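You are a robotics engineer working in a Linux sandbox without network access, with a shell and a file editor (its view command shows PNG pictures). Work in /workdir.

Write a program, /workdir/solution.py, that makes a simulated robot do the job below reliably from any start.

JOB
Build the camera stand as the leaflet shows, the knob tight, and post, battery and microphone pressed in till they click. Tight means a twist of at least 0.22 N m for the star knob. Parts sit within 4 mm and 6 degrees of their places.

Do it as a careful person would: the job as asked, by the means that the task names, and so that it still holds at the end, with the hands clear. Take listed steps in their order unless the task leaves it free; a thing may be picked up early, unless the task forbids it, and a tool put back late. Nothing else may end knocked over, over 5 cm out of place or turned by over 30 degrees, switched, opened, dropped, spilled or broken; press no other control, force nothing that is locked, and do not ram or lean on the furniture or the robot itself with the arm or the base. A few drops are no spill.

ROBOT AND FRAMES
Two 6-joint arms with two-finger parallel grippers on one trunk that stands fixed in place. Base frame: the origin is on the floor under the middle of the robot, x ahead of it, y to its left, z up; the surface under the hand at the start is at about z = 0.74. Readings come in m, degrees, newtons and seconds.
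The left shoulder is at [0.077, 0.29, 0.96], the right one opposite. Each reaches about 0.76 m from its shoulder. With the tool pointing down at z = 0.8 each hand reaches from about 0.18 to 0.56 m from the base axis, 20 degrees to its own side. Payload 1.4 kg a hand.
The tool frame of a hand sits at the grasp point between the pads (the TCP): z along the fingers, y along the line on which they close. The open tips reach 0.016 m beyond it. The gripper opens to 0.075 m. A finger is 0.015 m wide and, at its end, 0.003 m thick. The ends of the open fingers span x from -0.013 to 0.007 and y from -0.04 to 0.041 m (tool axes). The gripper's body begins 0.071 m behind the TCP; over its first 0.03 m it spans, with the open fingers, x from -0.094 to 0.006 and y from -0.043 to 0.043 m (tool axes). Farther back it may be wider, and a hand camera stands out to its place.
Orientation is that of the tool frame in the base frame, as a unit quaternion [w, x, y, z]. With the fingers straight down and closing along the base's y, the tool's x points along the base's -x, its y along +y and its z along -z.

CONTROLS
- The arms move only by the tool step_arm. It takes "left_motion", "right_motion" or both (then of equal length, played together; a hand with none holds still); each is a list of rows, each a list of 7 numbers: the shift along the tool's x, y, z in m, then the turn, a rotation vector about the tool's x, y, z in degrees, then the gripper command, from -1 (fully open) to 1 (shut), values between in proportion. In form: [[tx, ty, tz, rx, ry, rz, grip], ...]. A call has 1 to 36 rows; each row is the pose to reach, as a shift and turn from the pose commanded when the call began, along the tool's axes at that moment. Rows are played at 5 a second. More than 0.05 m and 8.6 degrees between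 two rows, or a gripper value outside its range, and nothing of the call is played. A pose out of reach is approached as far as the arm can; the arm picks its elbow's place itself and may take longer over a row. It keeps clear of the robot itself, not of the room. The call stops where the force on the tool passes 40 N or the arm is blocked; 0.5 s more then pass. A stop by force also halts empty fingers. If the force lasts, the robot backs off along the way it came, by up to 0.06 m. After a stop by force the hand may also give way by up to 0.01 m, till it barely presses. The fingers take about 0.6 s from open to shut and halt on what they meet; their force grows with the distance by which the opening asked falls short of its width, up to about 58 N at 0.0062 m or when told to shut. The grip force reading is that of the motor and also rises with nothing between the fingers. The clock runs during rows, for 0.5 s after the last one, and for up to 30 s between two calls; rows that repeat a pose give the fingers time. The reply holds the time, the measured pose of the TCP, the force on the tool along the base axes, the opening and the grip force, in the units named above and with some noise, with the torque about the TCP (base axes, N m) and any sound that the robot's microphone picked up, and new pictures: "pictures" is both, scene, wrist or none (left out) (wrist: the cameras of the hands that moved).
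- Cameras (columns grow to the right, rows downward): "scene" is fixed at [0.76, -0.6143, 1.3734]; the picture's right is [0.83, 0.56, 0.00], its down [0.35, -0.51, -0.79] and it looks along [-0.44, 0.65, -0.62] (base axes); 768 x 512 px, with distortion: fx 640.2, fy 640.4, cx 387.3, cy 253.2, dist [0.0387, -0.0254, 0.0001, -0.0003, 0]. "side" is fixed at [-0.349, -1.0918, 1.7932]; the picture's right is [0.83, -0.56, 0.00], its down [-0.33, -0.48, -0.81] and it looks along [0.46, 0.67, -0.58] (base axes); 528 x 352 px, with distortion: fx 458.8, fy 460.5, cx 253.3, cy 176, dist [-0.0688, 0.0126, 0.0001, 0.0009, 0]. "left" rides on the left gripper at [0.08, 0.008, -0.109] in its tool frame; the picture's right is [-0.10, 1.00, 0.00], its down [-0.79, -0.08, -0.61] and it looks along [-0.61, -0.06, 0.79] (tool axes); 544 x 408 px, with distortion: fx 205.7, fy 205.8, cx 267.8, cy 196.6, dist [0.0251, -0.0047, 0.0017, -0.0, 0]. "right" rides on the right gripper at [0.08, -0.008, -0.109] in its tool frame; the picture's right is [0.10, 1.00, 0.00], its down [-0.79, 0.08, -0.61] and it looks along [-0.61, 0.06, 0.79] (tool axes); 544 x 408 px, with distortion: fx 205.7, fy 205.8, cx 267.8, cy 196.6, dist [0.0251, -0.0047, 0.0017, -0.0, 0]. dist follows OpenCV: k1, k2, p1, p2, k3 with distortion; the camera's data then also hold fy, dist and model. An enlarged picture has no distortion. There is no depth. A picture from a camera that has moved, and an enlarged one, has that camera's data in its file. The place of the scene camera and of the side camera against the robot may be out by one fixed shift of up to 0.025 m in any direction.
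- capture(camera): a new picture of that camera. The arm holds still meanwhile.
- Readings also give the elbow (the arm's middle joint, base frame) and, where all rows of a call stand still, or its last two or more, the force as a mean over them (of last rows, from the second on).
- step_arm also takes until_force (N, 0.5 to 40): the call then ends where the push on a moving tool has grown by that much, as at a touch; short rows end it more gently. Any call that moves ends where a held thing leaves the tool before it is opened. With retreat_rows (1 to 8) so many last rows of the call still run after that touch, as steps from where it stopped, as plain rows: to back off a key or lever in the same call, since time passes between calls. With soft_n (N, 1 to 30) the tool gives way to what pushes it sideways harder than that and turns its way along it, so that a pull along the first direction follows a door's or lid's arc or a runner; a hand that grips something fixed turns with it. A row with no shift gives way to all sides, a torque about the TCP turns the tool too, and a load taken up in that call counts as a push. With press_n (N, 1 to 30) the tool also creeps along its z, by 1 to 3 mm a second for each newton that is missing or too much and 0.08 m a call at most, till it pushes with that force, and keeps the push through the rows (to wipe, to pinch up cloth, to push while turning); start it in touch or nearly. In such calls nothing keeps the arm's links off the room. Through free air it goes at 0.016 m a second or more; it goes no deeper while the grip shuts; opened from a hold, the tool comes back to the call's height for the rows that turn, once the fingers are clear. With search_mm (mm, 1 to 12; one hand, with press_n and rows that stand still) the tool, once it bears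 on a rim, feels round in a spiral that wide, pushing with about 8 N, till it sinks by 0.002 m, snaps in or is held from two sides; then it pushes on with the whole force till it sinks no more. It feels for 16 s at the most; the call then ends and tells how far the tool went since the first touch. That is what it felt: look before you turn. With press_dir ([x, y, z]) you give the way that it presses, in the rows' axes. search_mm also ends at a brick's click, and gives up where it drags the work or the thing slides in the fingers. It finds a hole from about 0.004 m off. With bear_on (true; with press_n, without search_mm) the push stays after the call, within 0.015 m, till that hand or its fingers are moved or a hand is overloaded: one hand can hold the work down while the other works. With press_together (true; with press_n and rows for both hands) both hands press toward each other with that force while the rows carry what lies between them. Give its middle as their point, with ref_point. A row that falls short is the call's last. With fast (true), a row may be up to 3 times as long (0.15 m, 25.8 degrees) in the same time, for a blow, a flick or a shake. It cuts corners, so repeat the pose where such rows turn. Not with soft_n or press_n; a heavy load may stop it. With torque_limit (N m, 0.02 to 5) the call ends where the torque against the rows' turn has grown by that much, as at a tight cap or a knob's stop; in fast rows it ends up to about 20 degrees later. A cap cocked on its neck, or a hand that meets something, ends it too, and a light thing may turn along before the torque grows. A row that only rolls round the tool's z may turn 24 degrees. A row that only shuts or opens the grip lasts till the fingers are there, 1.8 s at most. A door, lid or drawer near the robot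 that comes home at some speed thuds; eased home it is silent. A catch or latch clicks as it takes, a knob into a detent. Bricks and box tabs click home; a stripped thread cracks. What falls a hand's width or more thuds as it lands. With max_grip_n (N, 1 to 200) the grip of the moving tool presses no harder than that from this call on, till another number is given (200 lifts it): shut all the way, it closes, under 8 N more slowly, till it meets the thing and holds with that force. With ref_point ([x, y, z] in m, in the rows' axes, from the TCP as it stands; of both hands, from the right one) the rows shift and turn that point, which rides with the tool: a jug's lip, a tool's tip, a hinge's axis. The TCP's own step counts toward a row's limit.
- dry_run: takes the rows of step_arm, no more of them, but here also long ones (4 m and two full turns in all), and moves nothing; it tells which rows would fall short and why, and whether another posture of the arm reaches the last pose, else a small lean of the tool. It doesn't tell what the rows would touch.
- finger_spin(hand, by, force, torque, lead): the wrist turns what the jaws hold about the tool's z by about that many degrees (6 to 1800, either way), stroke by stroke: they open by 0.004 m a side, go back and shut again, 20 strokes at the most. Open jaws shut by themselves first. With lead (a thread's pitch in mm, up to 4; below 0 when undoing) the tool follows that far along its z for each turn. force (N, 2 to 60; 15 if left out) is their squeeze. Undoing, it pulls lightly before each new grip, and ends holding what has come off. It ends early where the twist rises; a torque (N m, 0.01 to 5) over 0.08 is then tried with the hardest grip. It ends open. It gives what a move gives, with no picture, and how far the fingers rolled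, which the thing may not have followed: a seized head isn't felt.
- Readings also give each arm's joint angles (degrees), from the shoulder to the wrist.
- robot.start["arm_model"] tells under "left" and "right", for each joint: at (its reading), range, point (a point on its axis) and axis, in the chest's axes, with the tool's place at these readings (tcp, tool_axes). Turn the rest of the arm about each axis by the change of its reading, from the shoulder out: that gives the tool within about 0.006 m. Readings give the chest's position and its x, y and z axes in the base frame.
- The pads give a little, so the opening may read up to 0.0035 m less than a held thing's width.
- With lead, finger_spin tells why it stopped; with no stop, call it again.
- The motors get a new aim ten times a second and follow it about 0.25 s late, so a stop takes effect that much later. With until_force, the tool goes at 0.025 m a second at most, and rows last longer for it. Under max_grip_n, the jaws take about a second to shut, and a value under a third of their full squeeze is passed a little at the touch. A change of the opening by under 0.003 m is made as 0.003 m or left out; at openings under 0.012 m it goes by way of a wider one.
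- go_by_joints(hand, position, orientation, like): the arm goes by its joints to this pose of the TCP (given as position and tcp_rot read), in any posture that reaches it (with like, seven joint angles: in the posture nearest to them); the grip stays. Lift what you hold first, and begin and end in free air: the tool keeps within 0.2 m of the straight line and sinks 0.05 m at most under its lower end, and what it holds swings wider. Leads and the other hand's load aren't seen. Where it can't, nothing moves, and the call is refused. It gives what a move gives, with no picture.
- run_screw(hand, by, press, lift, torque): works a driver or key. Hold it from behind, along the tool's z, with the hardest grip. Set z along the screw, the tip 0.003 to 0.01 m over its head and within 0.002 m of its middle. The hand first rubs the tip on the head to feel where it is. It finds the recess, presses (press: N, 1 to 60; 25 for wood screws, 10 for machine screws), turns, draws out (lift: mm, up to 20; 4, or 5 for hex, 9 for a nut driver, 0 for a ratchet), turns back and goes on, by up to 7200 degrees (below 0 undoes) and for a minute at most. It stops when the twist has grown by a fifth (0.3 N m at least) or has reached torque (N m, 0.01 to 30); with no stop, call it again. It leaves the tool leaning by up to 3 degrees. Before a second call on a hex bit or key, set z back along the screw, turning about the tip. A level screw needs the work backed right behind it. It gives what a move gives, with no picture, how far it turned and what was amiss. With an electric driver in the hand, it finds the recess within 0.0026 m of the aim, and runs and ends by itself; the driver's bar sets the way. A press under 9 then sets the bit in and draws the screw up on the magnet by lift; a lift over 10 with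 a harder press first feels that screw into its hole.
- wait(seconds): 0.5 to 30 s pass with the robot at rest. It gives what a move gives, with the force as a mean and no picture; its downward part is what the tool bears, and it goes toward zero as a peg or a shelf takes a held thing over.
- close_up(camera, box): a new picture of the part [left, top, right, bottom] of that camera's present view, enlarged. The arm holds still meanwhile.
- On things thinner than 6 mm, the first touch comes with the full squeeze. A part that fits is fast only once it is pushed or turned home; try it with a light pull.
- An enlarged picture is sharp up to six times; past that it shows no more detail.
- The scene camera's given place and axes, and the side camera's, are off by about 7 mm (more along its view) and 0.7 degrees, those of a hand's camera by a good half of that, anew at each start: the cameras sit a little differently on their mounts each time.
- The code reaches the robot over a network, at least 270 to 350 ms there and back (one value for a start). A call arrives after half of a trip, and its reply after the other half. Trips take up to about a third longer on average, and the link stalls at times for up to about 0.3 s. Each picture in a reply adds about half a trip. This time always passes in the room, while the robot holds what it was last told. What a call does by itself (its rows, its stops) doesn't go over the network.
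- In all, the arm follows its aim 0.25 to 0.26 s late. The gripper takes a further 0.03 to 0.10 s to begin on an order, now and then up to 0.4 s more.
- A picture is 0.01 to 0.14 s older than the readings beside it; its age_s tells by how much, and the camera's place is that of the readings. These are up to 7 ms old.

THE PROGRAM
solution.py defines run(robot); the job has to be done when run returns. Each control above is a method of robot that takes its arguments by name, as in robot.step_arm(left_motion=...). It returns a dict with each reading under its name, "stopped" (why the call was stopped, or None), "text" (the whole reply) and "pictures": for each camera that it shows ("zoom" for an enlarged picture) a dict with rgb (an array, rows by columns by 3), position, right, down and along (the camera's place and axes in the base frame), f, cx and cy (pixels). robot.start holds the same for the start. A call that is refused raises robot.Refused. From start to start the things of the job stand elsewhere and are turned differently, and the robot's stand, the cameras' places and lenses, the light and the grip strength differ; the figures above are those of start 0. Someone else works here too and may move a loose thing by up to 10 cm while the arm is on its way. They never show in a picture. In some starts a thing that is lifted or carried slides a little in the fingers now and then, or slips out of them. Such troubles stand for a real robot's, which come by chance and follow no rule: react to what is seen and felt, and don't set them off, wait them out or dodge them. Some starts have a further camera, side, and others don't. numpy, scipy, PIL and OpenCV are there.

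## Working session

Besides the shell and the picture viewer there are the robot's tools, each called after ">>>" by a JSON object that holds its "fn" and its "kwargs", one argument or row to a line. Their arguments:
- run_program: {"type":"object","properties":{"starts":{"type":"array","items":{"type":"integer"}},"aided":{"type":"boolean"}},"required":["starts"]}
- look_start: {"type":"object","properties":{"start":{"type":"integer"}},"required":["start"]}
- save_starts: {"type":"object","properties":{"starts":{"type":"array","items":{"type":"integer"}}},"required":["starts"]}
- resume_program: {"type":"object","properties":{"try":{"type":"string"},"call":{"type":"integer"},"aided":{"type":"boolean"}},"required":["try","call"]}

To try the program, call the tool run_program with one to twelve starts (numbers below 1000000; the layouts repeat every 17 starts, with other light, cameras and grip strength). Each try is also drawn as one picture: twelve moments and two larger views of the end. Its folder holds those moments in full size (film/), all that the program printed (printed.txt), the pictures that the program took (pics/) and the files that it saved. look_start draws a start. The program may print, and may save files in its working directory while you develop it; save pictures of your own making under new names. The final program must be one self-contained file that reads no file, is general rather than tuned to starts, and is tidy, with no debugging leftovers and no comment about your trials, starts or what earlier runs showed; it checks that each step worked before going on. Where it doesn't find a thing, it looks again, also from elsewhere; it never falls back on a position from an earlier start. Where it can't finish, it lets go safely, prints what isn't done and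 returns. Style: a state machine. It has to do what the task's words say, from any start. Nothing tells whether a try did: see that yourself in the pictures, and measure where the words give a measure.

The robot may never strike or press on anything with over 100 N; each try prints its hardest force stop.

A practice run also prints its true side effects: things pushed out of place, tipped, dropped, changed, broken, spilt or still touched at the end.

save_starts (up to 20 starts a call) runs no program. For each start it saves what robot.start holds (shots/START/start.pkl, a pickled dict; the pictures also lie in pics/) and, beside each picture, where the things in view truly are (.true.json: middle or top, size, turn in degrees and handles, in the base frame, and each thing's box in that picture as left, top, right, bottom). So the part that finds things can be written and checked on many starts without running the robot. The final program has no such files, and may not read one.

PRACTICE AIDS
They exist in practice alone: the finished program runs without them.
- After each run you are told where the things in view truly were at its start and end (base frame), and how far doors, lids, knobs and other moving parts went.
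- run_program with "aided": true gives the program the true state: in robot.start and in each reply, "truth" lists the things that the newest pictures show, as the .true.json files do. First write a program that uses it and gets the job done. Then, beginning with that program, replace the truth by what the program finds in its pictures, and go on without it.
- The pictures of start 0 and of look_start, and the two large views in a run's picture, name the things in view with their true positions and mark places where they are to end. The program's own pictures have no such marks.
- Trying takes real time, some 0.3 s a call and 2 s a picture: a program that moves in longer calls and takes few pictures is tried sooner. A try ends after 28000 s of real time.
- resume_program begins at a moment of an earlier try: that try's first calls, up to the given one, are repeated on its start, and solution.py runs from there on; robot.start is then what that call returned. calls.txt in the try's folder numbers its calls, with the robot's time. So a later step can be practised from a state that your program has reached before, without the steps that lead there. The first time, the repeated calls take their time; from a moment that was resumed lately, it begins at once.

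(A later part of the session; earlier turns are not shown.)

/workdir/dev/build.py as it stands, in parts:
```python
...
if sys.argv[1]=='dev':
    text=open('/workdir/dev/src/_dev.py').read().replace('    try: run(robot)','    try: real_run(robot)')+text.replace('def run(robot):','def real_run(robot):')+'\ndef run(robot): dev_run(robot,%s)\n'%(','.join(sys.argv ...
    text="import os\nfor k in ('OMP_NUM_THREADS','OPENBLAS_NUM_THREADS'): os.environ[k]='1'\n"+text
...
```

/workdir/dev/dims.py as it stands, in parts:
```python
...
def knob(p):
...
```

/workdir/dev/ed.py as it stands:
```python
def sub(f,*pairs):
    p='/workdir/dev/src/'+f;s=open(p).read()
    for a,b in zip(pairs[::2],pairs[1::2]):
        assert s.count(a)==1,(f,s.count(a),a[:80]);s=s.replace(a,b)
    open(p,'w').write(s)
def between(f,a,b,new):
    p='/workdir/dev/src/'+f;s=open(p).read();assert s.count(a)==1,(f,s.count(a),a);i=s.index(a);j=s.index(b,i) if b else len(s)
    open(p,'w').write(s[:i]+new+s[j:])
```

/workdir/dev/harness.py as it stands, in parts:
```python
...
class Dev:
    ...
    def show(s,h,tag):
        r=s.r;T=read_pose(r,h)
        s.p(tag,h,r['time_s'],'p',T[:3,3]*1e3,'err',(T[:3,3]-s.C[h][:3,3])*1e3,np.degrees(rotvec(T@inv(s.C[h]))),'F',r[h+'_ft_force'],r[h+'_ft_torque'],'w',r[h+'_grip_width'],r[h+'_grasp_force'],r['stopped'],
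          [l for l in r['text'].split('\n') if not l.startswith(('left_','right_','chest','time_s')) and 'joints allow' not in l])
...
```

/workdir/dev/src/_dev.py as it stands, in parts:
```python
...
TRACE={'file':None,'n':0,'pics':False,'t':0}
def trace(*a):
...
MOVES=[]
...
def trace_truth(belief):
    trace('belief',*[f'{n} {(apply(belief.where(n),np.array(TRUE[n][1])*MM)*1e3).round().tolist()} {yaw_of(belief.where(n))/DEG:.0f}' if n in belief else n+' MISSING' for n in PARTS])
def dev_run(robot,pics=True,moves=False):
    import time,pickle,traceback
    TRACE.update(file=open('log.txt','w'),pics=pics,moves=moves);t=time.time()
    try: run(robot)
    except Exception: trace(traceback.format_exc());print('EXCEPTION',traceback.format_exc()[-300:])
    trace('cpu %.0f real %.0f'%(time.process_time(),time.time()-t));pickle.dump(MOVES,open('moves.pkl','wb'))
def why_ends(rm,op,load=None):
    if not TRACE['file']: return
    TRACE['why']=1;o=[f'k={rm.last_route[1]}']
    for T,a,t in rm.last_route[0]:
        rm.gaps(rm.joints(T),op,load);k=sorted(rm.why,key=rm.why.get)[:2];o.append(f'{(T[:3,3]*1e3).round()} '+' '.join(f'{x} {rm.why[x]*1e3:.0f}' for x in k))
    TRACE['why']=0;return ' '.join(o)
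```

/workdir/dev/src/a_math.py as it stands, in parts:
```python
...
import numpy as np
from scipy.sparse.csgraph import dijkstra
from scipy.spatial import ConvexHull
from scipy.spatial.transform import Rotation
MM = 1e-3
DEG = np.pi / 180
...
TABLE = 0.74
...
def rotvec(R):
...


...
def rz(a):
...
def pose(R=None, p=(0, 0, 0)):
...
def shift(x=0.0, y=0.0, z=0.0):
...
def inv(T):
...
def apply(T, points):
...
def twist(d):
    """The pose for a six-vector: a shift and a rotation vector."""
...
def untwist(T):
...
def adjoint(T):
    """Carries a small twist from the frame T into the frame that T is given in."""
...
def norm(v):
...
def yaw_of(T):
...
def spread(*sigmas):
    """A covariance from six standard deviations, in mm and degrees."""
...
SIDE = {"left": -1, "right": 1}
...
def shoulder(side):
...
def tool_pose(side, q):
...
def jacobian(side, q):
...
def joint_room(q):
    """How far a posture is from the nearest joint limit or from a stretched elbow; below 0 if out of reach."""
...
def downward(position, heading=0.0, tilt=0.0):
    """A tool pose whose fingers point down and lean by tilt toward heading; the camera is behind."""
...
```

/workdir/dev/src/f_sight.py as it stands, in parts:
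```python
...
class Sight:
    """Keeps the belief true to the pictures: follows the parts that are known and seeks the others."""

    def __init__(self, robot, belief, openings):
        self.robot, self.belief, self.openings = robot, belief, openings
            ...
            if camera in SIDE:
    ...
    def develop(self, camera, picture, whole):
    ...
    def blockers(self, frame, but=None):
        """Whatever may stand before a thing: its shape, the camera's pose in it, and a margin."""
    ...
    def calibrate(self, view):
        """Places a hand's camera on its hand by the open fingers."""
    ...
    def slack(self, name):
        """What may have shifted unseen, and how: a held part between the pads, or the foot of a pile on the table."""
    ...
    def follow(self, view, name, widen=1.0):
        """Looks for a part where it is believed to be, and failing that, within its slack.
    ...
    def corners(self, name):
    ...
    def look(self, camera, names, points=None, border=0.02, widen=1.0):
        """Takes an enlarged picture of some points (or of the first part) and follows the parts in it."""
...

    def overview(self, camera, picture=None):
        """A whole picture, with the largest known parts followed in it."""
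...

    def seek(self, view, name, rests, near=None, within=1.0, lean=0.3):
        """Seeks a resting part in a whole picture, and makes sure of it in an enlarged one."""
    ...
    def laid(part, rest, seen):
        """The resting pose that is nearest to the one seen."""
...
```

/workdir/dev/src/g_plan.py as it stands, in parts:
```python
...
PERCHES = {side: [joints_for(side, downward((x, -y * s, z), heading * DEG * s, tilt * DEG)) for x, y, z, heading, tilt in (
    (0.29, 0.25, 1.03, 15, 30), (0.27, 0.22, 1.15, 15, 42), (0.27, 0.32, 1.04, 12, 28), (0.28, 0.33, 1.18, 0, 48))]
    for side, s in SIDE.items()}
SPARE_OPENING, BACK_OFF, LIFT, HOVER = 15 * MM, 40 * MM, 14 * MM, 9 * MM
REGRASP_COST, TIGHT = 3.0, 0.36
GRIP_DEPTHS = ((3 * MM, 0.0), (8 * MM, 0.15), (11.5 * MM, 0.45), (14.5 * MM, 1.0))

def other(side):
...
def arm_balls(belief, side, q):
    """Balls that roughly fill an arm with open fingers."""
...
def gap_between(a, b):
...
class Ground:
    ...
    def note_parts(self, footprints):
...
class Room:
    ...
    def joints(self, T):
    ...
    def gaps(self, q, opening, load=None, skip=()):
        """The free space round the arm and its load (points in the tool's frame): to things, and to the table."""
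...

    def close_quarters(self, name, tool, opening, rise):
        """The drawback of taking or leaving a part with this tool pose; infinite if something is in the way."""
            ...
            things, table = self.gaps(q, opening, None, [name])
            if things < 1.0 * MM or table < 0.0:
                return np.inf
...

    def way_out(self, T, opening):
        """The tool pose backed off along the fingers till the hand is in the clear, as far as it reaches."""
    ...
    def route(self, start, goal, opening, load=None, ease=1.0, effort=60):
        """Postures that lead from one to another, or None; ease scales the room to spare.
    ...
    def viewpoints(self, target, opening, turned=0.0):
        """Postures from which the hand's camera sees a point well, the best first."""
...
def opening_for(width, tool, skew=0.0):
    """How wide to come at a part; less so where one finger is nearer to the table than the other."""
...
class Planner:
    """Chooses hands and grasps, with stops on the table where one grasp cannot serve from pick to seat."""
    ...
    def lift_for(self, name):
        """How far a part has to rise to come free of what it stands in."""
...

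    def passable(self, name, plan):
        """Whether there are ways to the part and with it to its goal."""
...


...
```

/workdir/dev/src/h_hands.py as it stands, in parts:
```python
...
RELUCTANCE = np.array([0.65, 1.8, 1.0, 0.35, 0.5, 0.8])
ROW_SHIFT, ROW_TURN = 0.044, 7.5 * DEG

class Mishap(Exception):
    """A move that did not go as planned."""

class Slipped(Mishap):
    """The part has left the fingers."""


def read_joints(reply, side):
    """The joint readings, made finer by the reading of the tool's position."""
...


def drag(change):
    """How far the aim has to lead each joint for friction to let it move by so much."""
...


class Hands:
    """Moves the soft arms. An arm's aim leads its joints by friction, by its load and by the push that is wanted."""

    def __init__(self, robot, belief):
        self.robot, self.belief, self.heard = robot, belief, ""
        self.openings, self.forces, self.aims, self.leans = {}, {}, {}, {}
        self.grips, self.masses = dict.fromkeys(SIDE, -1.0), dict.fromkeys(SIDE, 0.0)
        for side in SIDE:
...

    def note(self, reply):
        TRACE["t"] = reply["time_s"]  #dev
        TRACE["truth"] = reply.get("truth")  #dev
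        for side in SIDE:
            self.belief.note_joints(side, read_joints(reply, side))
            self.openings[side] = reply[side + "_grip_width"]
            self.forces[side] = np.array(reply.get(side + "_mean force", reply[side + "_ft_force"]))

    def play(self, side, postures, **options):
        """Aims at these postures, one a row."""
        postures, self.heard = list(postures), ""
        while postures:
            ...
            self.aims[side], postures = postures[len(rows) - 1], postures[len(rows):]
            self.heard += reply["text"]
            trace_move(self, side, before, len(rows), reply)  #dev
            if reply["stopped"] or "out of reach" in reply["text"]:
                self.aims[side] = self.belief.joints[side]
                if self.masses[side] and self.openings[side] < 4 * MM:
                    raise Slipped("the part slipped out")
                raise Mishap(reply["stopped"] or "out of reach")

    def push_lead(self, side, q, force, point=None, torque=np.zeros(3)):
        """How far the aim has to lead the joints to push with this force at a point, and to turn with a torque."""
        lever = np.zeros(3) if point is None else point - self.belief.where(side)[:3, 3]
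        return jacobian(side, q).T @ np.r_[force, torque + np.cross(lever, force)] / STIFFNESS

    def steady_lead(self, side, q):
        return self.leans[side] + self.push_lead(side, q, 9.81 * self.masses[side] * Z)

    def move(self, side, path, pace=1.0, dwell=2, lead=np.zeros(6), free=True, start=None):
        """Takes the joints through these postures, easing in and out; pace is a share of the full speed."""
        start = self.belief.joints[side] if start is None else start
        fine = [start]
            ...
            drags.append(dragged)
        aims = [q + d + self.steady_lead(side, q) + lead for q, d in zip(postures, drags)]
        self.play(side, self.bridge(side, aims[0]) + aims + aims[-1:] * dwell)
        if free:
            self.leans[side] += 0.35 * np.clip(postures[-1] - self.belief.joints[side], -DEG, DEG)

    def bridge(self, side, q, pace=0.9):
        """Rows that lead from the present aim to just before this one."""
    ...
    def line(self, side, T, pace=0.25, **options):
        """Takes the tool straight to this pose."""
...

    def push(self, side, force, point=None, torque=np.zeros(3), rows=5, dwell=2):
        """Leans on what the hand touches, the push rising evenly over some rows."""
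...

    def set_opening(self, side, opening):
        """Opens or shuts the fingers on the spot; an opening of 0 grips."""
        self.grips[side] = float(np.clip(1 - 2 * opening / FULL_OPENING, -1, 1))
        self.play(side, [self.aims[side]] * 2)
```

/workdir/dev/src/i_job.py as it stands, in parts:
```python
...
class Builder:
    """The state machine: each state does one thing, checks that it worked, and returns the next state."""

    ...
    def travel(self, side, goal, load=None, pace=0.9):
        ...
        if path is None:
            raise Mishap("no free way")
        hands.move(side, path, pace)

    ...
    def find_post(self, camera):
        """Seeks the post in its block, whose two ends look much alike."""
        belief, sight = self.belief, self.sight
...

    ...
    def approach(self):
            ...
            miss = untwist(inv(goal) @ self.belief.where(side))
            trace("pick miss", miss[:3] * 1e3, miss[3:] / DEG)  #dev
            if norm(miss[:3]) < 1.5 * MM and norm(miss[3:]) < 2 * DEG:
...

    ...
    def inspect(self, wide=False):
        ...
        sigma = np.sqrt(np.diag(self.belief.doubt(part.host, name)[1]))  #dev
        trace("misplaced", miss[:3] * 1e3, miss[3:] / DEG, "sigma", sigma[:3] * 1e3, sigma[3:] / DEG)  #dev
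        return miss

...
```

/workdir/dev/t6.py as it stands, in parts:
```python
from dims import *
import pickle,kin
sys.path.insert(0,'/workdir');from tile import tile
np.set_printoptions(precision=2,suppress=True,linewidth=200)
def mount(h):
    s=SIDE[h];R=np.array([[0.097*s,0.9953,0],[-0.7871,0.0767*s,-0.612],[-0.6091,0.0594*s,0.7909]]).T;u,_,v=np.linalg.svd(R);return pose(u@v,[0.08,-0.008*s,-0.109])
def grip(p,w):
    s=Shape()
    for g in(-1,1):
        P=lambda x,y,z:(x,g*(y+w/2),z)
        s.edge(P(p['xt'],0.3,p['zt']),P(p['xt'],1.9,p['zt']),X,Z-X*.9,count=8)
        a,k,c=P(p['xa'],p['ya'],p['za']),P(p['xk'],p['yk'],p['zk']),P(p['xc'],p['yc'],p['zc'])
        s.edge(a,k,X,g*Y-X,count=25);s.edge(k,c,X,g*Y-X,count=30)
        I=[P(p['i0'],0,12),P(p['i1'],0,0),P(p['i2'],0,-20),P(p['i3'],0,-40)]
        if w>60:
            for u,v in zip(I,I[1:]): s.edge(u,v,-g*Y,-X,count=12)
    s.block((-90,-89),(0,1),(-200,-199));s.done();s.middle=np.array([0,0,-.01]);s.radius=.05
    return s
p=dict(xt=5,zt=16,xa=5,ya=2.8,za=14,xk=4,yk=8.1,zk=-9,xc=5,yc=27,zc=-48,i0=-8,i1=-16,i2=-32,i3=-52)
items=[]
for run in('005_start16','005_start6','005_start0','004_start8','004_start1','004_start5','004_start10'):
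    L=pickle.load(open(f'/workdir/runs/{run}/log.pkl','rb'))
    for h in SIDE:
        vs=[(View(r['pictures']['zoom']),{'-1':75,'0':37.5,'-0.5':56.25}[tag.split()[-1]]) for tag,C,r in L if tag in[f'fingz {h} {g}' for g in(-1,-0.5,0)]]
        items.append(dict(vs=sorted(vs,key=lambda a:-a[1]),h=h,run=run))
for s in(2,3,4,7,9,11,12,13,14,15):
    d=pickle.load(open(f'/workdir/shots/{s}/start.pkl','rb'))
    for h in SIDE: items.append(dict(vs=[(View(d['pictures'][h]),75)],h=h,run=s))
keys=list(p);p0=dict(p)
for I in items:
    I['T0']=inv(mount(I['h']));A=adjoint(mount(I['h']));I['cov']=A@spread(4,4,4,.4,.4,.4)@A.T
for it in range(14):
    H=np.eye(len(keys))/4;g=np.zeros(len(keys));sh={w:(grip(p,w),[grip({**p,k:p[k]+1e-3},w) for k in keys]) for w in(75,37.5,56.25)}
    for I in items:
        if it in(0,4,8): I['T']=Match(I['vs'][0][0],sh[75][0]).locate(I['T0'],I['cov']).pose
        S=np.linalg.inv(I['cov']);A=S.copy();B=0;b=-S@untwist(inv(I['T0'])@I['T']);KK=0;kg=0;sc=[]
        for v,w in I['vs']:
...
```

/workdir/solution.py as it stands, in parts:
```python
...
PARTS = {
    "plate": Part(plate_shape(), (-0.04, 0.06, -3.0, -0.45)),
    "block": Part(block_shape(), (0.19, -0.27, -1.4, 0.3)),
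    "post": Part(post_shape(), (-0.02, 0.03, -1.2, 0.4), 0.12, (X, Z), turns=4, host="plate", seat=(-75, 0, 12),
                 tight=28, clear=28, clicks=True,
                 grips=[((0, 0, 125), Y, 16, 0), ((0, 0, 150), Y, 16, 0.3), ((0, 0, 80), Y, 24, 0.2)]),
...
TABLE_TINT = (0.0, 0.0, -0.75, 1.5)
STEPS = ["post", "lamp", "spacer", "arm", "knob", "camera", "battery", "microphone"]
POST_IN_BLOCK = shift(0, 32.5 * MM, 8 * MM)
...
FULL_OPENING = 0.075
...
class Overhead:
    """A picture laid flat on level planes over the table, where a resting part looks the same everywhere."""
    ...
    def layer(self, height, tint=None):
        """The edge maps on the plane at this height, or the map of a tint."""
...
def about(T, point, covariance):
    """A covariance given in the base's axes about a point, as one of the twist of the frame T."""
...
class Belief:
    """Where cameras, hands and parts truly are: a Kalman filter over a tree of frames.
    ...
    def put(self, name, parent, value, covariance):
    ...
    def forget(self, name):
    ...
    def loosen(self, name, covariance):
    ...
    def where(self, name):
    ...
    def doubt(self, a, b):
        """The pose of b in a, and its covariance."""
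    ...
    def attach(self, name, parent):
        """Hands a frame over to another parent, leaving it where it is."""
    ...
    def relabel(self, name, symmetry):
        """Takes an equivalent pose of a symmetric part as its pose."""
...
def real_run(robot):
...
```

```bash
cd /workdir/dev; cp -r src src_bak1; rm src/i_job.py
python3 - <<'EOF'
from ed import *
sub('a_math.py','from scipy.sparse.csgraph import dijkstra\n','')
between('h_hands.py','class Slipped','def read_joints','')
between('h_hands.py','def drag(change)','class Hands','')
sub('h_hands.py','self.robot, self.belief, self.heard = robot, belief, ""','self.robot, self.belief, self.sounds = robot, belief, ""',
 'self.grips, self.masses = dict.fromkeys(SIDE, -1.0), dict.fromkeys(SIDE, 0.0)',
 'self.grips, self.masses, self.widths = (dict.fromkeys(SIDE, value) for value in (-1.0, 0.0, 0.0))',
 '''        TRACE["truth"] = reply.get("truth")  #dev
''','''        TRACE["truth"] = reply.get("truth")  #dev
        TRACE["reply"] = reply  #dev
        self.sounds += "".join(line for line in reply["text"].splitlines() if line.startswith("heard"))
''',
 'postures, self.heard = list(postures), ""','postures = list(postures)',
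 '            self.heard += reply["text"]\n','',
 '''                if self.masses[side] and self.openings[side] < 4 * MM:
                    raise Slipped("the part slipped out")
                raise Mishap(reply["stopped"] or "out of reach")
''','''                raise Mishap(reply["stopped"] or "out of reach")
            if self.has_lost(side):
                raise Mishap("the part slipped out")

    def pause(self, seconds=0.6):
        self.note(self.robot.wait(seconds=seconds))

    def has_lost(self, side):
        return self.openings[side] < self.widths[side] / 2

    def heard(self, *sounds):
        return any(sound in self.sounds for sound in sounds)
''',
 'def move(self, side, path, pace=1.0, dwell=2, lead=np.zeros(6), free=True, start=None):\n        """Takes the joints through these postures, easing in and out; pace is a share of the full speed."""\n        start = self.belief.joints[side] if start is None else start',
 'def move(self, side, path, pace=1.0, dwell=2, learn=0.35, force=np.zeros(3), **options):\n        """Takes the joints through these postures, easing in and out; pace is a share of the full speed.\n\n        A share of what the joints fall short by at the end is learnt for the next moves.\n        """\n        start = self.belief.joints[side]',
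 '''        aims = [q + d + self.steady_lead(side, q) + lead for q, d in zip(postures, drags)]
        self.play(side, self.bridge(side, aims[0]) + aims + aims[-1:] * dwell)
        if free:
            self.leans[side] += 0.35 * np.clip(postures[-1] - self.belief.joints[side], -DEG, DEG)
''','''        aims = [q + d + self.steady_lead(side, q) + self.push_lead(side, q, force) for q, d in zip(postures, drags)]
        self.play(side, self.bridge(side, aims[0]) + aims + aims[-1:] * dwell, **options)
        self.leans[side] += learn * np.clip(postures[-1] - self.belief.joints[side], -DEG, DEG)
''',
 '    def push(self, side, force','''    def settle(self, side, T):
        """Comes down on a pose from a fixed run-up, so that friction acts the same way each time and is learnt."""
        goal = self.joints(side, T)
        change = self.joints(side, shift(z=RUN_UP) @ T) - goal
        self.move(side, [goal + np.copysign(np.maximum(np.abs(change), 0.45 * DEG), change)], 0.3, dwell=1, learn=0)
        self.move(side, [goal], 0.06, dwell=3, learn=0.85)

    def sink(self, side, T, lead, step=2 * MM):
        """Goes straight down to a pose, the aim leading the joints by a fixed amount."""
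        height = self.belief.where(side)[2, 3] - T[2, 3]
        heights = np.linspace(height, 0, int(abs(height) / step) + 2)[1:]
        aims = [self.joints(side, shift(z=z) @ T) + lead for z in heights]
        self.play(side, self.bridge(side, aims[0]) + aims + aims[-1:] * 3)

    def wiggle(self, side, radius):
        """Leads the aim round in a spiral and back, keeping up the push."""
        aim = self.aims[side]
        T, angles = tool_pose(side, aim), np.arange(1, 25) * np.pi / 4
        sizes = radius * np.minimum(np.minimum(angles / 9, 1), (angles[-1] - angles) / 2)
        J = np.linalg.inv(jacobian(side, aim))
        self.play(side, [aim + J @ np.r_[r * rz(a)[:, 0], 0, 0, 6 * r * np.sin(a / 2)] for r, a in zip(sizes, angles)])

    def push(self, side, force''',
 'T, angles = tool_pose(side, aim), np.arange','angles = np.arange',
 'ROW_SHIFT, ROW_TURN = 0.044, 7.5 * DEG','ROW_SHIFT, ROW_TURN, RUN_UP = 0.044, 7.5 * DEG, 8 * MM',
 '''        self.grips[side] = float(np.clip(1 - 2 * opening / FULL_OPENING, -1, 1))
''','''        self.grips[side] = float(np.clip(1 - 2 * opening / FULL_OPENING, -1, 1))
        self.masses[side] = self.widths[side] = 0.0
''')
sub('f_sight.py','    def overview(self, camera, picture=None):','''    def confirm(self, name, cameras, enough=1, **options):
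        """Looks at a part with one camera after another, till enough of them have seen it; answers as follow does."""
        results = []
        for camera in cameras:
            if camera in self.frames and results.count(True) < enough:
                results.append(self.look(camera, [name], **options)[name])
        return True if True in results else False if False in results else None

    def overview(self, camera, picture=None):''')
sub('g_plan.py','''    def passable(self, name, plan):''','''    def stroke(self):
        """The hand and the tool poses, in the knob's upright frame, of the longest clockwise stroke round the knob."""
        centre, best = self.belief.where("knob")[:3, 3], (0, None, None)
        for side, tilt in product(SIDE, np.radians([0, 12, 22, 32, 42])):
            room, run = self.room(side, (), True), []
            ahead = np.arctan2(*(centre - shoulder(side))[1::-1])
            for heading in ahead + np.radians(np.arange(110, -111, -10)):
                grasp = downward(KNOB_GRIP, heading, tilt) @ shift(2 * MM, 0, -5 * MM)
                q = room.joints(shift(*centre) @ grasp)
                fine = joint_room(q) > 7 * DEG and room.gaps(q, KNOB_OPENING, None, ["knob"])[0] > 6 * MM
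                run = run + [grasp] if fine else []
                if min(len(run), 17) - 8 * tilt > best[0]:
                    best = (min(len(run), 17) - 8 * tilt, side, run)
        return best[1:]

    def passable(self, name, plan):''',
 'REGRASP_COST, TIGHT = 3.0, 0.36','REGRASP_COST, TIGHT = 3.0, 0.36\nKNOB_GRIP, KNOB_OPENING = np.array([0, 0, 20 * MM]), 52 * MM')
EOF
cat > src/i_arms.py <<'EOF'


# ---------------------------------------------------- travelling and searching

class Arms:
    """Takes the arms from place to place, round the things that the belief knows of."""

    def __init__(self, hands, planner):
        self.hands, self.planner, self.belief = hands, planner, hands.belief

    def held(self, side):
        return next((name for name in PARTS if name in self.belief and self.belief.parent[name] == side), None)

    def travel(self, side, goal, make_room=True):
        """Goes to a posture by a roomy way if there is one, else slowly by a tight one."""
        name, start = self.held(side), self.belief.joints[side]
        load = name and apply(self.belief.value[name], PARTS[name].skin)
        for ease, effort, pace in ((1.0, 60, 0.6 if name else 0.9), (TIGHT, 120, 0.3), (TIGHT, 500, 0.3)):
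            room = self.planner.room(side)
            path = room.route(start, goal, self.hands.openings[side], load, ease, effort)
            trace("route", side, ease, effort, path and len(path), why_ends(room, self.hands.openings[side], load) if path is None else "")  #dev
            if path:
                return self.hands.move(side, path, pace)
            if effort == 120 and make_room:
                self.perch(other(side), -1)
        raise Mishap("no free way")

    def perch(self, side, which=0):
        if norm(PERCHES[side][which] - self.belief.joints[side]) > 4 * DEG:
            self.travel(side, PERCHES[side][which], False)

    def make_way(self, side, tools, watched):
        """Perches the other arm clear of these tool poses, and of the scene camera's view of some points."""
        belief, mate = self.belief, other(side)
        postures = [q for q in self.planner.room(side).joints(np.array(tools)) if joint_room(q) > 0]
        postures += [(a + b) / 2 for a, b in zip(postures, postures[1:])] + [belief.joints[side]]
        working = np.vstack([arm_balls(belief, side, q)[::2] for q in postures])
        eye = belief.where("scene")[:3, 3]
        rays = [np.c_[p + np.linspace(0.05, 0.8, 25)[:, None] * (eye - p), np.full(25, 0.02)] for p in watched]

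        def drawback(k):
            balls = arm_balls(belief, mate, PERCHES[mate][k])
            return (0.1 * k + 0.15 * (norm(PERCHES[mate][k] - belief.joints[mate]) > 4 * DEG)
                    + 60 * max(0, 0.07 - gap_between(balls, working)) + sum(gap_between(balls, ray) < 0 for ray in rays))

        which = min(range(len(PERCHES[mate])), key=drawback)
        if norm(PERCHES[mate][which] - belief.joints[mate]) > 4 * DEG:
            self.travel(mate, PERCHES[mate][which])

    def back_off(self, side):
        """Draws an empty hand back along its fingers."""
        here = self.belief.where(side)
        self.hands.line(side, self.planner.room(side).way_out(here, self.hands.openings[side]), 0.4, dwell=0, learn=0)


class Finder:
    """Seeks parts whose place is not known, with all cameras and from more and more places."""

    LOOKOUTS = [np.array([x, y, TABLE]) for x, y in ((0.45, 0), (0.3, 0.2), (0.3, -0.2), (0.55, 0.22), (0.55, -0.22))]

    def __init__(self, sight, arms):
        self.sight, self.arms, self.belief, self.planner = sight, arms, sight.belief, arms.planner

    def views(self):
        return {camera: self.sight.overview(camera) for camera in self.sight.frames}

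    def gather(self, views, names, near=None, within=1.0, fallen=False):
        """Seeks these parts in the pictures, as they are laid out or (fallen) in any pose."""
        sight = self.sight
        for name, camera in product(names, ("scene", "left", "right", "side")):
            if camera not in views or name in self.belief:
                continue
            if name == "post" and "block" in self.belief and self.find_post(camera):
                continue
            rests = PARTS[name].rests if fallen else PARTS[name].rests[:name != "post"]
            if rests and sight.seek(views[camera], name, rests, near, within, 5 if fallen else 0.3):
                self.planner.ground.note_parts([sight.corners(name)])
                for view in views.values() if name in ("plate", "block") else ():
                    sight.follow(view, name)

    def find_post(self, camera):
        """Seeks the post in its block, whose two ends look much alike."""
        belief, sight = self.belief, self.sight
        for _ in range(2):
            belief.put("post", "block", POST_IN_BLOCK, spread(1.5, 1.5, 1, 1.5, 1.5, 4))
            if sight.look(camera, ["post"], widen=0)["post"]:
                return True
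            belief.forget("post")
            belief.relabel("block", pose(rz(np.pi)))
        return False

    def note_ground(self, views):
        for view in views.values():
            flat = Overhead(view, self.belief.where(view.frame), self.sight.blockers(view.frame))
            self.planner.ground.bare |= flat.layer(0, TABLE_TINT)[0, flat.RIM:-flat.RIM, flat.RIM:-flat.RIM] > 0.6

    def survey(self, pictures):
        """Finds the kit, first from where the hands begin and then from their perches."""
        views = {camera: self.sight.develop(camera, picture, True) for camera, picture in pictures.items()}
        for side in SIDE:
            self.sight.calibrate(views[side])
        self.gather(views, list(PARTS))
        self.note_ground(views)
        for side in SIDE:
            self.arms.hands.move(side, PERCHES[side][:1], 0.8)
        views = self.views()
        for side in SIDE:
            self.sight.calibrate(views[side])
        self.gather(views, list(PARTS))
        self.note_ground(views)

    def lookouts(self, targets):
        """Takes a free hand to where it sees each target in turn, and gives its picture."""
        for turned, target in product((0.0, 0.9, -0.9), targets):
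            for side in sorted(SIDE, key=lambda s: norm(shoulder(s) - target)):
                room = self.planner.room(side)
                q = next(room.viewpoints(target, self.arms.hands.openings[side], turned), None)
                if q is not None and not self.arms.held(side):
                    self.arms.travel(side, q)
                    yield {side: self.sight.overview(side)}
                    break

    def search(self, name, fallen=False):
        """Seeks a part round its last known place, and then everywhere."""
        belief, wanted = self.belief, ["block"] * (name == "post") + [name]
        last = apply(belief.where(name), PARTS[name].shape.centre) * [1, 1, 0] + TABLE * Z if name in belief.value else None

        def found_in(views):
            for reach, any_pose in [(0.16, fallen)] * (last is not None) + [(None, False), (None, True)]:
                if name not in belief:
                    self.gather(views, wanted, reach and last, reach, any_pose)
            return name in belief

        if last is not None and found_in({camera: self.sight.overview(camera) for camera in ("scene",)}):
            return True
        for side in SIDE:
            if not self.arms.held(side):
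                self.arms.perch(side)
        return found_in(self.views()) or any(
            found_in(views) for views in self.lookouts([last] * (last is not None) + self.LOOKOUTS))
EOF
cat > src/j_job.py <<'EOF'


# ----------------------------------------------------------------- the job

MOST_SETBACKS = 9
KNOB_TORQUE, KNOB_PITCH = 0.4, 1.25 * MM


class Builder:
    """The state machine: each state does one thing, checks that it worked, and returns the next state."""

    def __init__(self, robot):
        self.robot, self.belief = robot, Belief()
        self.hands = Hands(robot, self.belief)
        self.sight = Sight(robot, self.belief, self.hands.openings)
        self.planner = Planner(self.belief)
        self.arms = Arms(self.hands, self.planner)
        self.finder = Finder(self.sight, self.arms)
        self.mounted, self.foreseen, self.tight = [], set(), False
        self.name, self.plan, self.side, self.ahead = None, None, "left", ()
        self.setbacks = self.tries = 0

    def run(self, state=None):
        state = state or self.survey
        while state:
            trace_state(self, state)  #dev
            try:
                state = state()
            except (Mishap, self.robot.Refused) as trouble:
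                trace("!! MISHAP", trouble)  #dev
                self.setbacks += 1
                state = self.recover if self.setbacks <= MOST_SETBACKS else self.give_up if state != self.give_up else None

    # ---- what the states share

    def cameras(self):
        return self.side, "scene", other(self.side), "side"

    def seat(self, height=0.0):
        """The pose of the part in hand at this height over its seat."""
        part = PARTS[self.name]
        return self.belief.where(part.host) @ part.seat @ shift(z=height) @ self.plan.likeness

    def tool_for(self, T):
        """The tool's pose that puts the part in hand at T."""
        return T @ inv(self.belief.value[self.name])

    def misplacement(self):
        """How far the part is from its seat: a twist in the seat's axes."""
        return untwist(self.plan.likeness @ inv(self.seat()) @ self.belief.where(self.name) @ inv(self.plan.likeness))

    def inspect(self, wide=False):
        """Looks at the part in hand and its host from two sides at least, and gives its misplacement."""
        name, part, results = self.name, PARTS[self.name], []
        mouth = apply(self.seat(part.tight) @ inv(self.plan.likeness), np.zeros((1, 3)))
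        points = self.sight.corners(name)
        points = np.vstack([mouth, points if wide else points[np.linalg.norm(points - mouth, axis=1) < 0.045]])
        for camera in self.cameras():
            if camera in self.sight.frames and sum(all(seen.values()) for seen in results) < 2:
                results.append(self.sight.look(camera, [name, part.host], points, 0.035 if wide else 0.02))
        if not any(seen[part.host] for seen in results) and any(seen[part.host] is False for seen in results):
            self.find_stand()
        if wide and not any(seen[name] for seen in results) and not self.sight.confirm(name, self.cameras(), widen=2.5):
            raise Mishap(f"the {name} is not seen in the hand")
        miss = self.misplacement()
        trace("misplaced", miss[:3] * 1e3, miss[3:] / DEG, "sigma", np.sqrt(np.diag(self.belief.doubt(part.host, name)[1]))[:3] * 1e3)  #dev
        return miss

    def find_stand(self):
        if not self.sight.confirm("plate", self.cameras(), 2, widen=3.0):
            self.belief.forget("plate")
            raise Mishap("the plate is not where it was")

    def let_go(self, parent):
        name, side, hands = self.name, self.side, self.hands
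        hands.masses[side] = 0.0
        hands.push(side, np.zeros(3), rows=3, dwell=1)
        self.belief.attach(name, parent)
        self.belief.loosen(name, spread(0.7, 0.7, 0.7, 1.5, 1.5, 1.5))
        hands.set_opening(side, opening_for(self.plan.width, self.belief.where(side)))
        self.arms.back_off(side)

    # ---- choosing what to do

    def survey(self):
        self.finder.survey(self.robot.start["pictures"])
        for name in PARTS:
            if name not in self.belief:
                self.finder.search(name)
        trace_truth(self.belief)  #dev
        return self.next_step

    def next_step(self):
        if "plate" not in self.belief:
            self.name = "plate"
            return self.search
        if "knob" in self.mounted and not self.tight:
            return self.tighten
        if len(self.mounted) == len(STEPS):
            return self.finish
        self.name, self.ahead = STEPS[len(self.mounted)], ()
        return self.look_ahead if self.name in self.belief else self.search

    def search(self):
        if not self.finder.search(self.name):
            self.setbacks += 3
            raise Mishap(f"the {self.name} is not found")
        return self.next_step

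    def look_ahead(self):
        """Fetches a later part now if the stand will be in its way by then."""
        for k, name in enumerate(STEPS):
            if k > len(self.mounted) and name in self.belief and name not in self.foreseen:
                self.foreseen.add(name)
                if all(n in self.belief for n in STEPS[:k]) and self.planner.plan(name, seated=STEPS[:k]) is None:
                    self.name, self.ahead = name, STEPS[:k]
                    break
        return self.choose

    def choose(self):
        name = self.name
        self.plan = self.planner.plan(name, seated=self.ahead, early=bool(self.ahead))
        if self.plan is None and self.ahead:
            return self.next_step
        if self.plan is None:
            self.belief.forget(name)
            raise Mishap(f"no way to take the {name}")
        self.side = self.plan.side
        stations = self.planner.stations(name, self.plan, self.planner.room(self.side))
        self.arms.make_way(self.side, stations, [T[:3, 3] for T in stations[1::2]])
        return self.approach

    # ---- taking a part

    def find_again(self, enough):
        """Makes sure that the part still lies where it did, and gives the tool's pose to take it."""
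        name, belief = self.name, self.belief
        if not self.sight.confirm(name, self.cameras(), enough, border=0.03):
            root = belief.root(name)
            if root == "block" and not self.sight.confirm(root, self.cameras()):
                belief.forget(root)
            belief.forget(name)
            raise Mishap(f"the {name} is not where it was")
        return self.plan.pick(belief.where(name))

    def approach(self):
        name, plan, side, hands = self.name, self.plan, self.side, self.hands
        opening, room = plan.opening(self.belief.where(name)), self.planner.room(side)
        hands.set_opening(side, opening)
        self.arms.travel(side, room.joints(room.way_out(plan.pick(self.belief.where(name)), opening)))
        self.sight.overview(side)
        pick = self.find_again(2)
        if not np.isfinite(self.planner.room(side).close_quarters(name, pick, opening, LIFT, -1.5 * MM)):
            raise Mishap(f"the {name} cannot be taken as planned")
        hands.line(side, pick @ shift(z=-24 * MM))
        pick = self.find_again(1)
        for _ in range(3):
            hands.line(side, pick, 0.2)
            pick = self.find_again(1)
            miss = untwist(inv(pick) @ self.belief.where(side))
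            trace("pick miss", miss[:3] * 1e3, miss[3:] / DEG)  #dev
            if norm(miss[:3]) < 1.8 * MM and norm(miss[3:]) < 2.5 * DEG:
                break
        if norm(miss[:3]) > 4 * MM or norm(miss[3:]) > 6 * DEG:
            self.planner.banned.append((name, side, pick))
            raise Mishap(f"the hand does not get to the {name}")
        return self.grasp

    def grasp(self):
        name, plan, side, belief, hands = self.name, self.plan, self.side, self.belief, self.hands
        pick, rise = plan.pick(belief.where(name)), self.planner.lift_for(name)
        miss = untwist(inv(belief.where(side)) @ pick)
        hands.set_opening(side, 0)
        trace("grasped", hands.openings[side], plan.width)  #dev
        if abs(hands.openings[side] - plan.width + MM) > 3.5 * MM:
            hands.set_opening(side, plan.opening(belief.where(name)))
            self.planner.banned.append((name, side, pick))
            belief.loosen(name, self.sight.slack(name)[1])
            raise Mishap(f"the fingers did not close on the {name} as planned")
        held = twist(miss * [1, 0, 1, 0, 1, 0]) @ inv(plan.grasp)
        A = adjoint(inv(held))
        belief.put(name, side, held, A @ spread(1.5, 0.4, 1.5, 1, 2.5, 1.5) @ A.T * (1 + 8 * abs(plan.skew)))
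        hands.masses[side], hands.widths[side] = PARTS[name].mass, hands.openings[side]
        hands.line(side, shift(z=rise) @ belief.where(side), 0.2)
        self.tries = 0
        return self.carry

    def carry(self):
        name, side, part = self.name, self.side, PARTS[self.name]
        if not self.sight.confirm(name, self.cameras(), 2):
            self.sight.confirm(name, self.cameras(), 2, widen=2.5)
        plan = self.planner.plan(name, self.plan.width, self.ahead, bool(self.ahead))
        if plan is None:
            raise Mishap(f"no way on with the {name}")
        self.plan = plan
        stations = self.planner.stations(name, plan, self.planner.room(side))
        self.arms.make_way(side, stations, [stations[-1][:3, 3]])
        self.arms.travel(side, self.hands.joints(side, stations[2]))
        self.sight.overview(side)
        return self.align if plan.spot is None else self.set_down

    def set_down(self):
        name, side, belief = self.name, self.side, self.belief
        self.sight.confirm(name, self.cameras(), 2)
        self.hands.line(side, self.tool_for(shift(z=5 * MM) @ self.plan.spot), 0.1)
        self.hands.line(side, self.tool_for(shift(z=-2 * MM) @ self.plan.spot), 0.06, learn=0)
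        self.let_go(None)
        T = self.sight.laid(PARTS[name], self.plan.spot, belief.where(name))
        belief.put(name, None, T, about(T, apply(T, PARTS[name].shape.centre), spread(3, 3, 0.5, 0.5, 0.5, 4)))
        if not self.sight.confirm(name, self.cameras(), 2):
            belief.forget(name)
        return self.next_step

    # ---- mounting it

    def align(self):
        """Brings the part right over its seat."""
        part, hands = PARTS[self.name], self.hands
        self.inspect(True)
        slid = untwist(self.belief.value[self.name] @ self.plan.grasp)
        if norm(slid[:3]) > 4 * MM or norm(slid[3:]) > 5 * DEG:
            return self.carry
        dither = pose(None, 0.8 * MM * (self.tries > 1) * rz(2.4 * self.tries)[:, 0])
        for k in range(4):
            hands.settle(self.side, self.tool_for(dither @ self.seat(part.clear + 4 * MM)))
            miss = self.inspect() if k == 0 else self.misplacement()
            trace("settled", miss[:3] * 1e3, miss[3:] / DEG)  #dev
            if norm(miss[:2]) < 0.6 * MM + norm(dither[:3, 3]) and norm(miss[3:]) < 1.2 * DEG:
                break
        self.dither = dither
        return self.insert

    def insert(self):
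        """Lowers the part into its fit and on to its seat; where it catches, it is lifted for another try."""
        side, part, hands = self.side, PARTS[self.name], self.hands
        lead = hands.aims[side] - self.belief.joints[side]
        self.tries += 1
        hands.sounds = ""
        hands.sink(side, self.tool_for(self.dither @ self.seat(part.tight - 7 * MM)), lead)
        trace("sunk", self.misplacement()[:3] * 1e3, hands.forces[side])  #dev
        if self.misplacement()[2] > part.tight - 3 * MM:
            hands.wiggle(side, 3 * MM)
            trace("wiggled", self.misplacement()[:3] * 1e3, hands.forces[side])  #dev
        if self.misplacement()[2] > part.tight - 5.5 * MM and self.inspect()[2] > part.tight - 2.2 * MM:
            hands.line(side, self.tool_for(self.seat(part.clear + HOVER)), 0.15)
            if self.tries % 3 == 0:
                raise Mishap(f"the {self.name} does not go in")
            return self.align
        if part.tight > 14 * MM:
            hands.sink(side, self.tool_for(self.seat(-2 * MM)), lead, 4 * MM)
            trace("home", self.misplacement()[:3] * 1e3, hands.forces[side])  #dev
            if self.misplacement()[2] > 3.5 * MM + 3 * MM * part.clicks:
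                hands.wiggle(side, 3 * MM)
        return self.press if part.clicks else self.release

    def press(self):
        """Presses harder and harder till the part clicks."""
        side, hands = self.side, self.hands
        for force in (7, 12, 16, 20, 24, 28, 32, 36):
            if not hands.heard("snap", "click"):
                hands.push(side, -force * Z, self.belief.where(self.name)[:3, 3], rows=4)
                trace("push", force, self.misplacement()[:3] * 1e3, self.misplacement()[3:] / DEG, hands.forces[side])  #dev
        hands.push(side, -2 * Z, self.belief.where(self.name)[:3, 3])
        if not hands.heard("snap", "click"):
            raise Mishap(f"the {self.name} did not click")
        return self.release

    def release(self):
        name, part, belief = self.name, PARTS[self.name], self.belief
        belief.relabel(name, inv(self.plan.likeness))
        self.let_go(part.host)
        for camera in (self.side, "scene"):
            self.sight.look(camera, [name, part.host])
        miss = untwist(inv(part.seat) @ belief.value[name])
        trace("seated", name, miss[:3] * 1e3, miss[3:] / DEG)  #dev
        trace_truth(belief)  #dev
        self.mounted.append(name)
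        self.setbacks = 0
        return self.next_step

    def tighten(self):
        """Turns the knob stroke by stroke till it resists."""
        belief, hands = self.belief, self.hands
        self.name = "knob"
        self.side, self.stroke = side, stroke = self.planner.stroke()
        trace("stroke", side, len(stroke), np.degrees(np.arccos(-stroke[0][2, 2])))  #dev
        centre = belief.where("knob")[:3, 3]
        self.arms.make_way(side, [shift(*centre) @ grasp for grasp in stroke[::3]], [centre])
        hands.set_opening(side, KNOB_OPENING)
        room = self.planner.room(side)
        self.arms.travel(side, room.joints(room.way_out(shift(*centre) @ stroke[0], KNOB_OPENING)))
        self.sight.overview(side)
        self.sight.confirm("knob", self.cameras(), 2)
        self.strokes = 0
        return self.turn

    def turn(self):
        belief, hands, side, stroke = self.belief, self.hands, self.side, self.stroke
        hands.line(side, shift(*belief.where("knob")[:3, 3]) @ stroke[0])
        self.sight.confirm("knob", self.cameras(), 2)
        centre = belief.where("knob")[:3, 3]
        trace("knob", self.strokes, untwist(inv(PARTS["knob"].seat) @ belief.value["knob"])[:3] * 1e3, "plate", belief.where("plate")[:2, 3] * 1e3, yaw_of(belief.where("plate")) / DEG, "off", (inv(shift(*centre) @ stroke[0]) @ belief.where(side))[:3, 3] * 1e3)  #dev
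        hands.set_opening(side, 0)
        path, before, resists = [hands.joints(side, shift(*centre) @ grasp) for grasp in stroke], belief.where(side), False
        try:
            hands.move(side, path[1:], 0.9, learn=0, force=-4 * Z, torque_limit=KNOB_TORQUE)
        except Mishap as stop:
            resists = True
        turned = -rotvec(belief.where(side) @ inv(before))[2]
        trace("turned", turned / DEG, TRACE["reply"][side + "_ft_torque"], hands.forces[side])  #dev
        hands.set_opening(side, KNOB_OPENING)
        belief.value["knob"] = belief.value["knob"] @ pose(rz(-turned), -KNOB_PITCH * turned / (2 * np.pi) * Z)
        belief.loosen("knob", spread(0.1, 0.1, 0.5, 0.1, 0.1, 5))
        self.strokes += 1
        if resists or self.strokes > 30:
            self.arms.back_off(side)
            for name in STEPS[1:4]:
                belief.loosen(name, spread(0.3, 0.3, 0.5, 1, 2, 1))
            self.sight.overview("scene")
            self.sight.confirm("knob", self.cameras(), 2)
            self.tight = True
            return self.next_step
        hands.move(side, path[-2::-1], 1.0, dwell=0, learn=0)
        return self.turn

    # ---- setbacks and the end

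    def recover(self):
        """Gets the hand clear after a mishap, and finds out whether it still holds its part."""
        side, hands, belief = self.side, self.hands, self.belief
        hands.pause()
        name = self.arms.held(side)
        if name and hands.has_lost(side):
            belief.forget(name)
            hands.set_opening(side, hands.widths[side] + 5 * MM)
            self.arms.back_off(side)
            self.finder.search(name, True)
            return self.next_step
        if name:
            rise = PARTS[name].clear + HOVER - self.misplacement()[2] if self.plan.spot is None and norm(self.misplacement()[:2]) < 0.01 else 5 * MM
            hands.line(side, shift(z=max(rise, 0)) @ belief.where(side), 0.15)
            if "plate" not in belief:
                self.finder.search("plate")
            return self.carry
        self.arms.back_off(side)
        return self.next_step

    def give_up(self):
        print("Not done:", ", ".join(STEPS[len(self.mounted):]))
        return None

    def finish(self):
        for side in SIDE:
            self.arms.perch(side)
        trace("DONE")  #dev
        return None


def run(robot):
    Builder(robot).run()
EOF
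python3 - <<'EOF'
from ed import *
sub('g_plan.py','def close_quarters(self, name, tool, opening, rise):','def close_quarters(self, name, tool, opening, rise, least=0.0):','if things < 1.0 * MM or table < 0.0:','if things < least + MM or table < least:')
between('_dev.py','def dev_run(','def why_ends','''import pickle
class Counter:
    def __init__(s,robot): s.r=robot;s.n=0;s.start=robot.start;s.Refused=robot.Refused
    def __getattr__(s,k):
        f=getattr(s.r,k)
        def g(**kw):
            s.n+=1;return f(**kw)
        return g
class Pk(pickle.Pickler):
    def persistent_id(s,o):
        if isinstance(o,type) and o.__module__==Counter.__module__: return o.__name__
        if isinstance(o,Counter): return 'ROBOT'
class Un(pickle.Unpickler):
    def persistent_load(s,k): return TRACE['robot'] if k=='ROBOT' else globals()[k]
def trace_state(b,state):
    TRACE['state']=state.__name__;trace('==',state.__name__,b.name,'call',b.robot.n)
    if state.__name__ in ('choose','align','tighten','press','turn','recover','search','carry','finish'):
        g,l=b.planner.grasps,b.sight.lenses;b.planner.grasps={}
        import copy
        b.sight.lenses={}
        for k,v in l.items():
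            v=b.sight.lenses[k]=copy.copy(v);v.rgb=v.images=v.colours=None
        os.makedirs('st',exist_ok=True)
        with open(f'st/{b.robot.n}.pkl','wb') as f: Pk(f).dump((b,state.__name__,TRACE['n'],b.robot.n))
        b.planner.grasps,b.sight.lenses=g,l
def dev_run(robot,pics=True,moves=False,resume=None,state=None):
    import time,traceback,resource
    TRACE.update(file=open('log.txt','w'),pics=pics,moves=moves,robot=Counter(robot));t=time.time()
    try:
        if resume:
            b,name,TRACE['n'],TRACE['robot'].n=Un(open(resume,'rb')).load();b.run(getattr(b,state or name))
        else: real_run(TRACE['robot'])
    except Exception: trace(traceback.format_exc());print('EXCEPTION',traceback.format_exc()[-300:])
    trace('cpu %.0f real %.0f rss %.0f'%(time.process_time(),time.time()-t,resource.getrusage(0).ru_maxrss/1e3));pickle.dump(MOVES,open('moves.pkl','wb'))
''')
EOF
sed -i "s/.replace('    try: run(robot)','    try: real_run(robot)')//" build.py; python3 build.py dev True True; python3 -m pyflakes ../solution.py 2>&1 | head
```

```text
2593 lines
python3.13: No module named pyflakes
```

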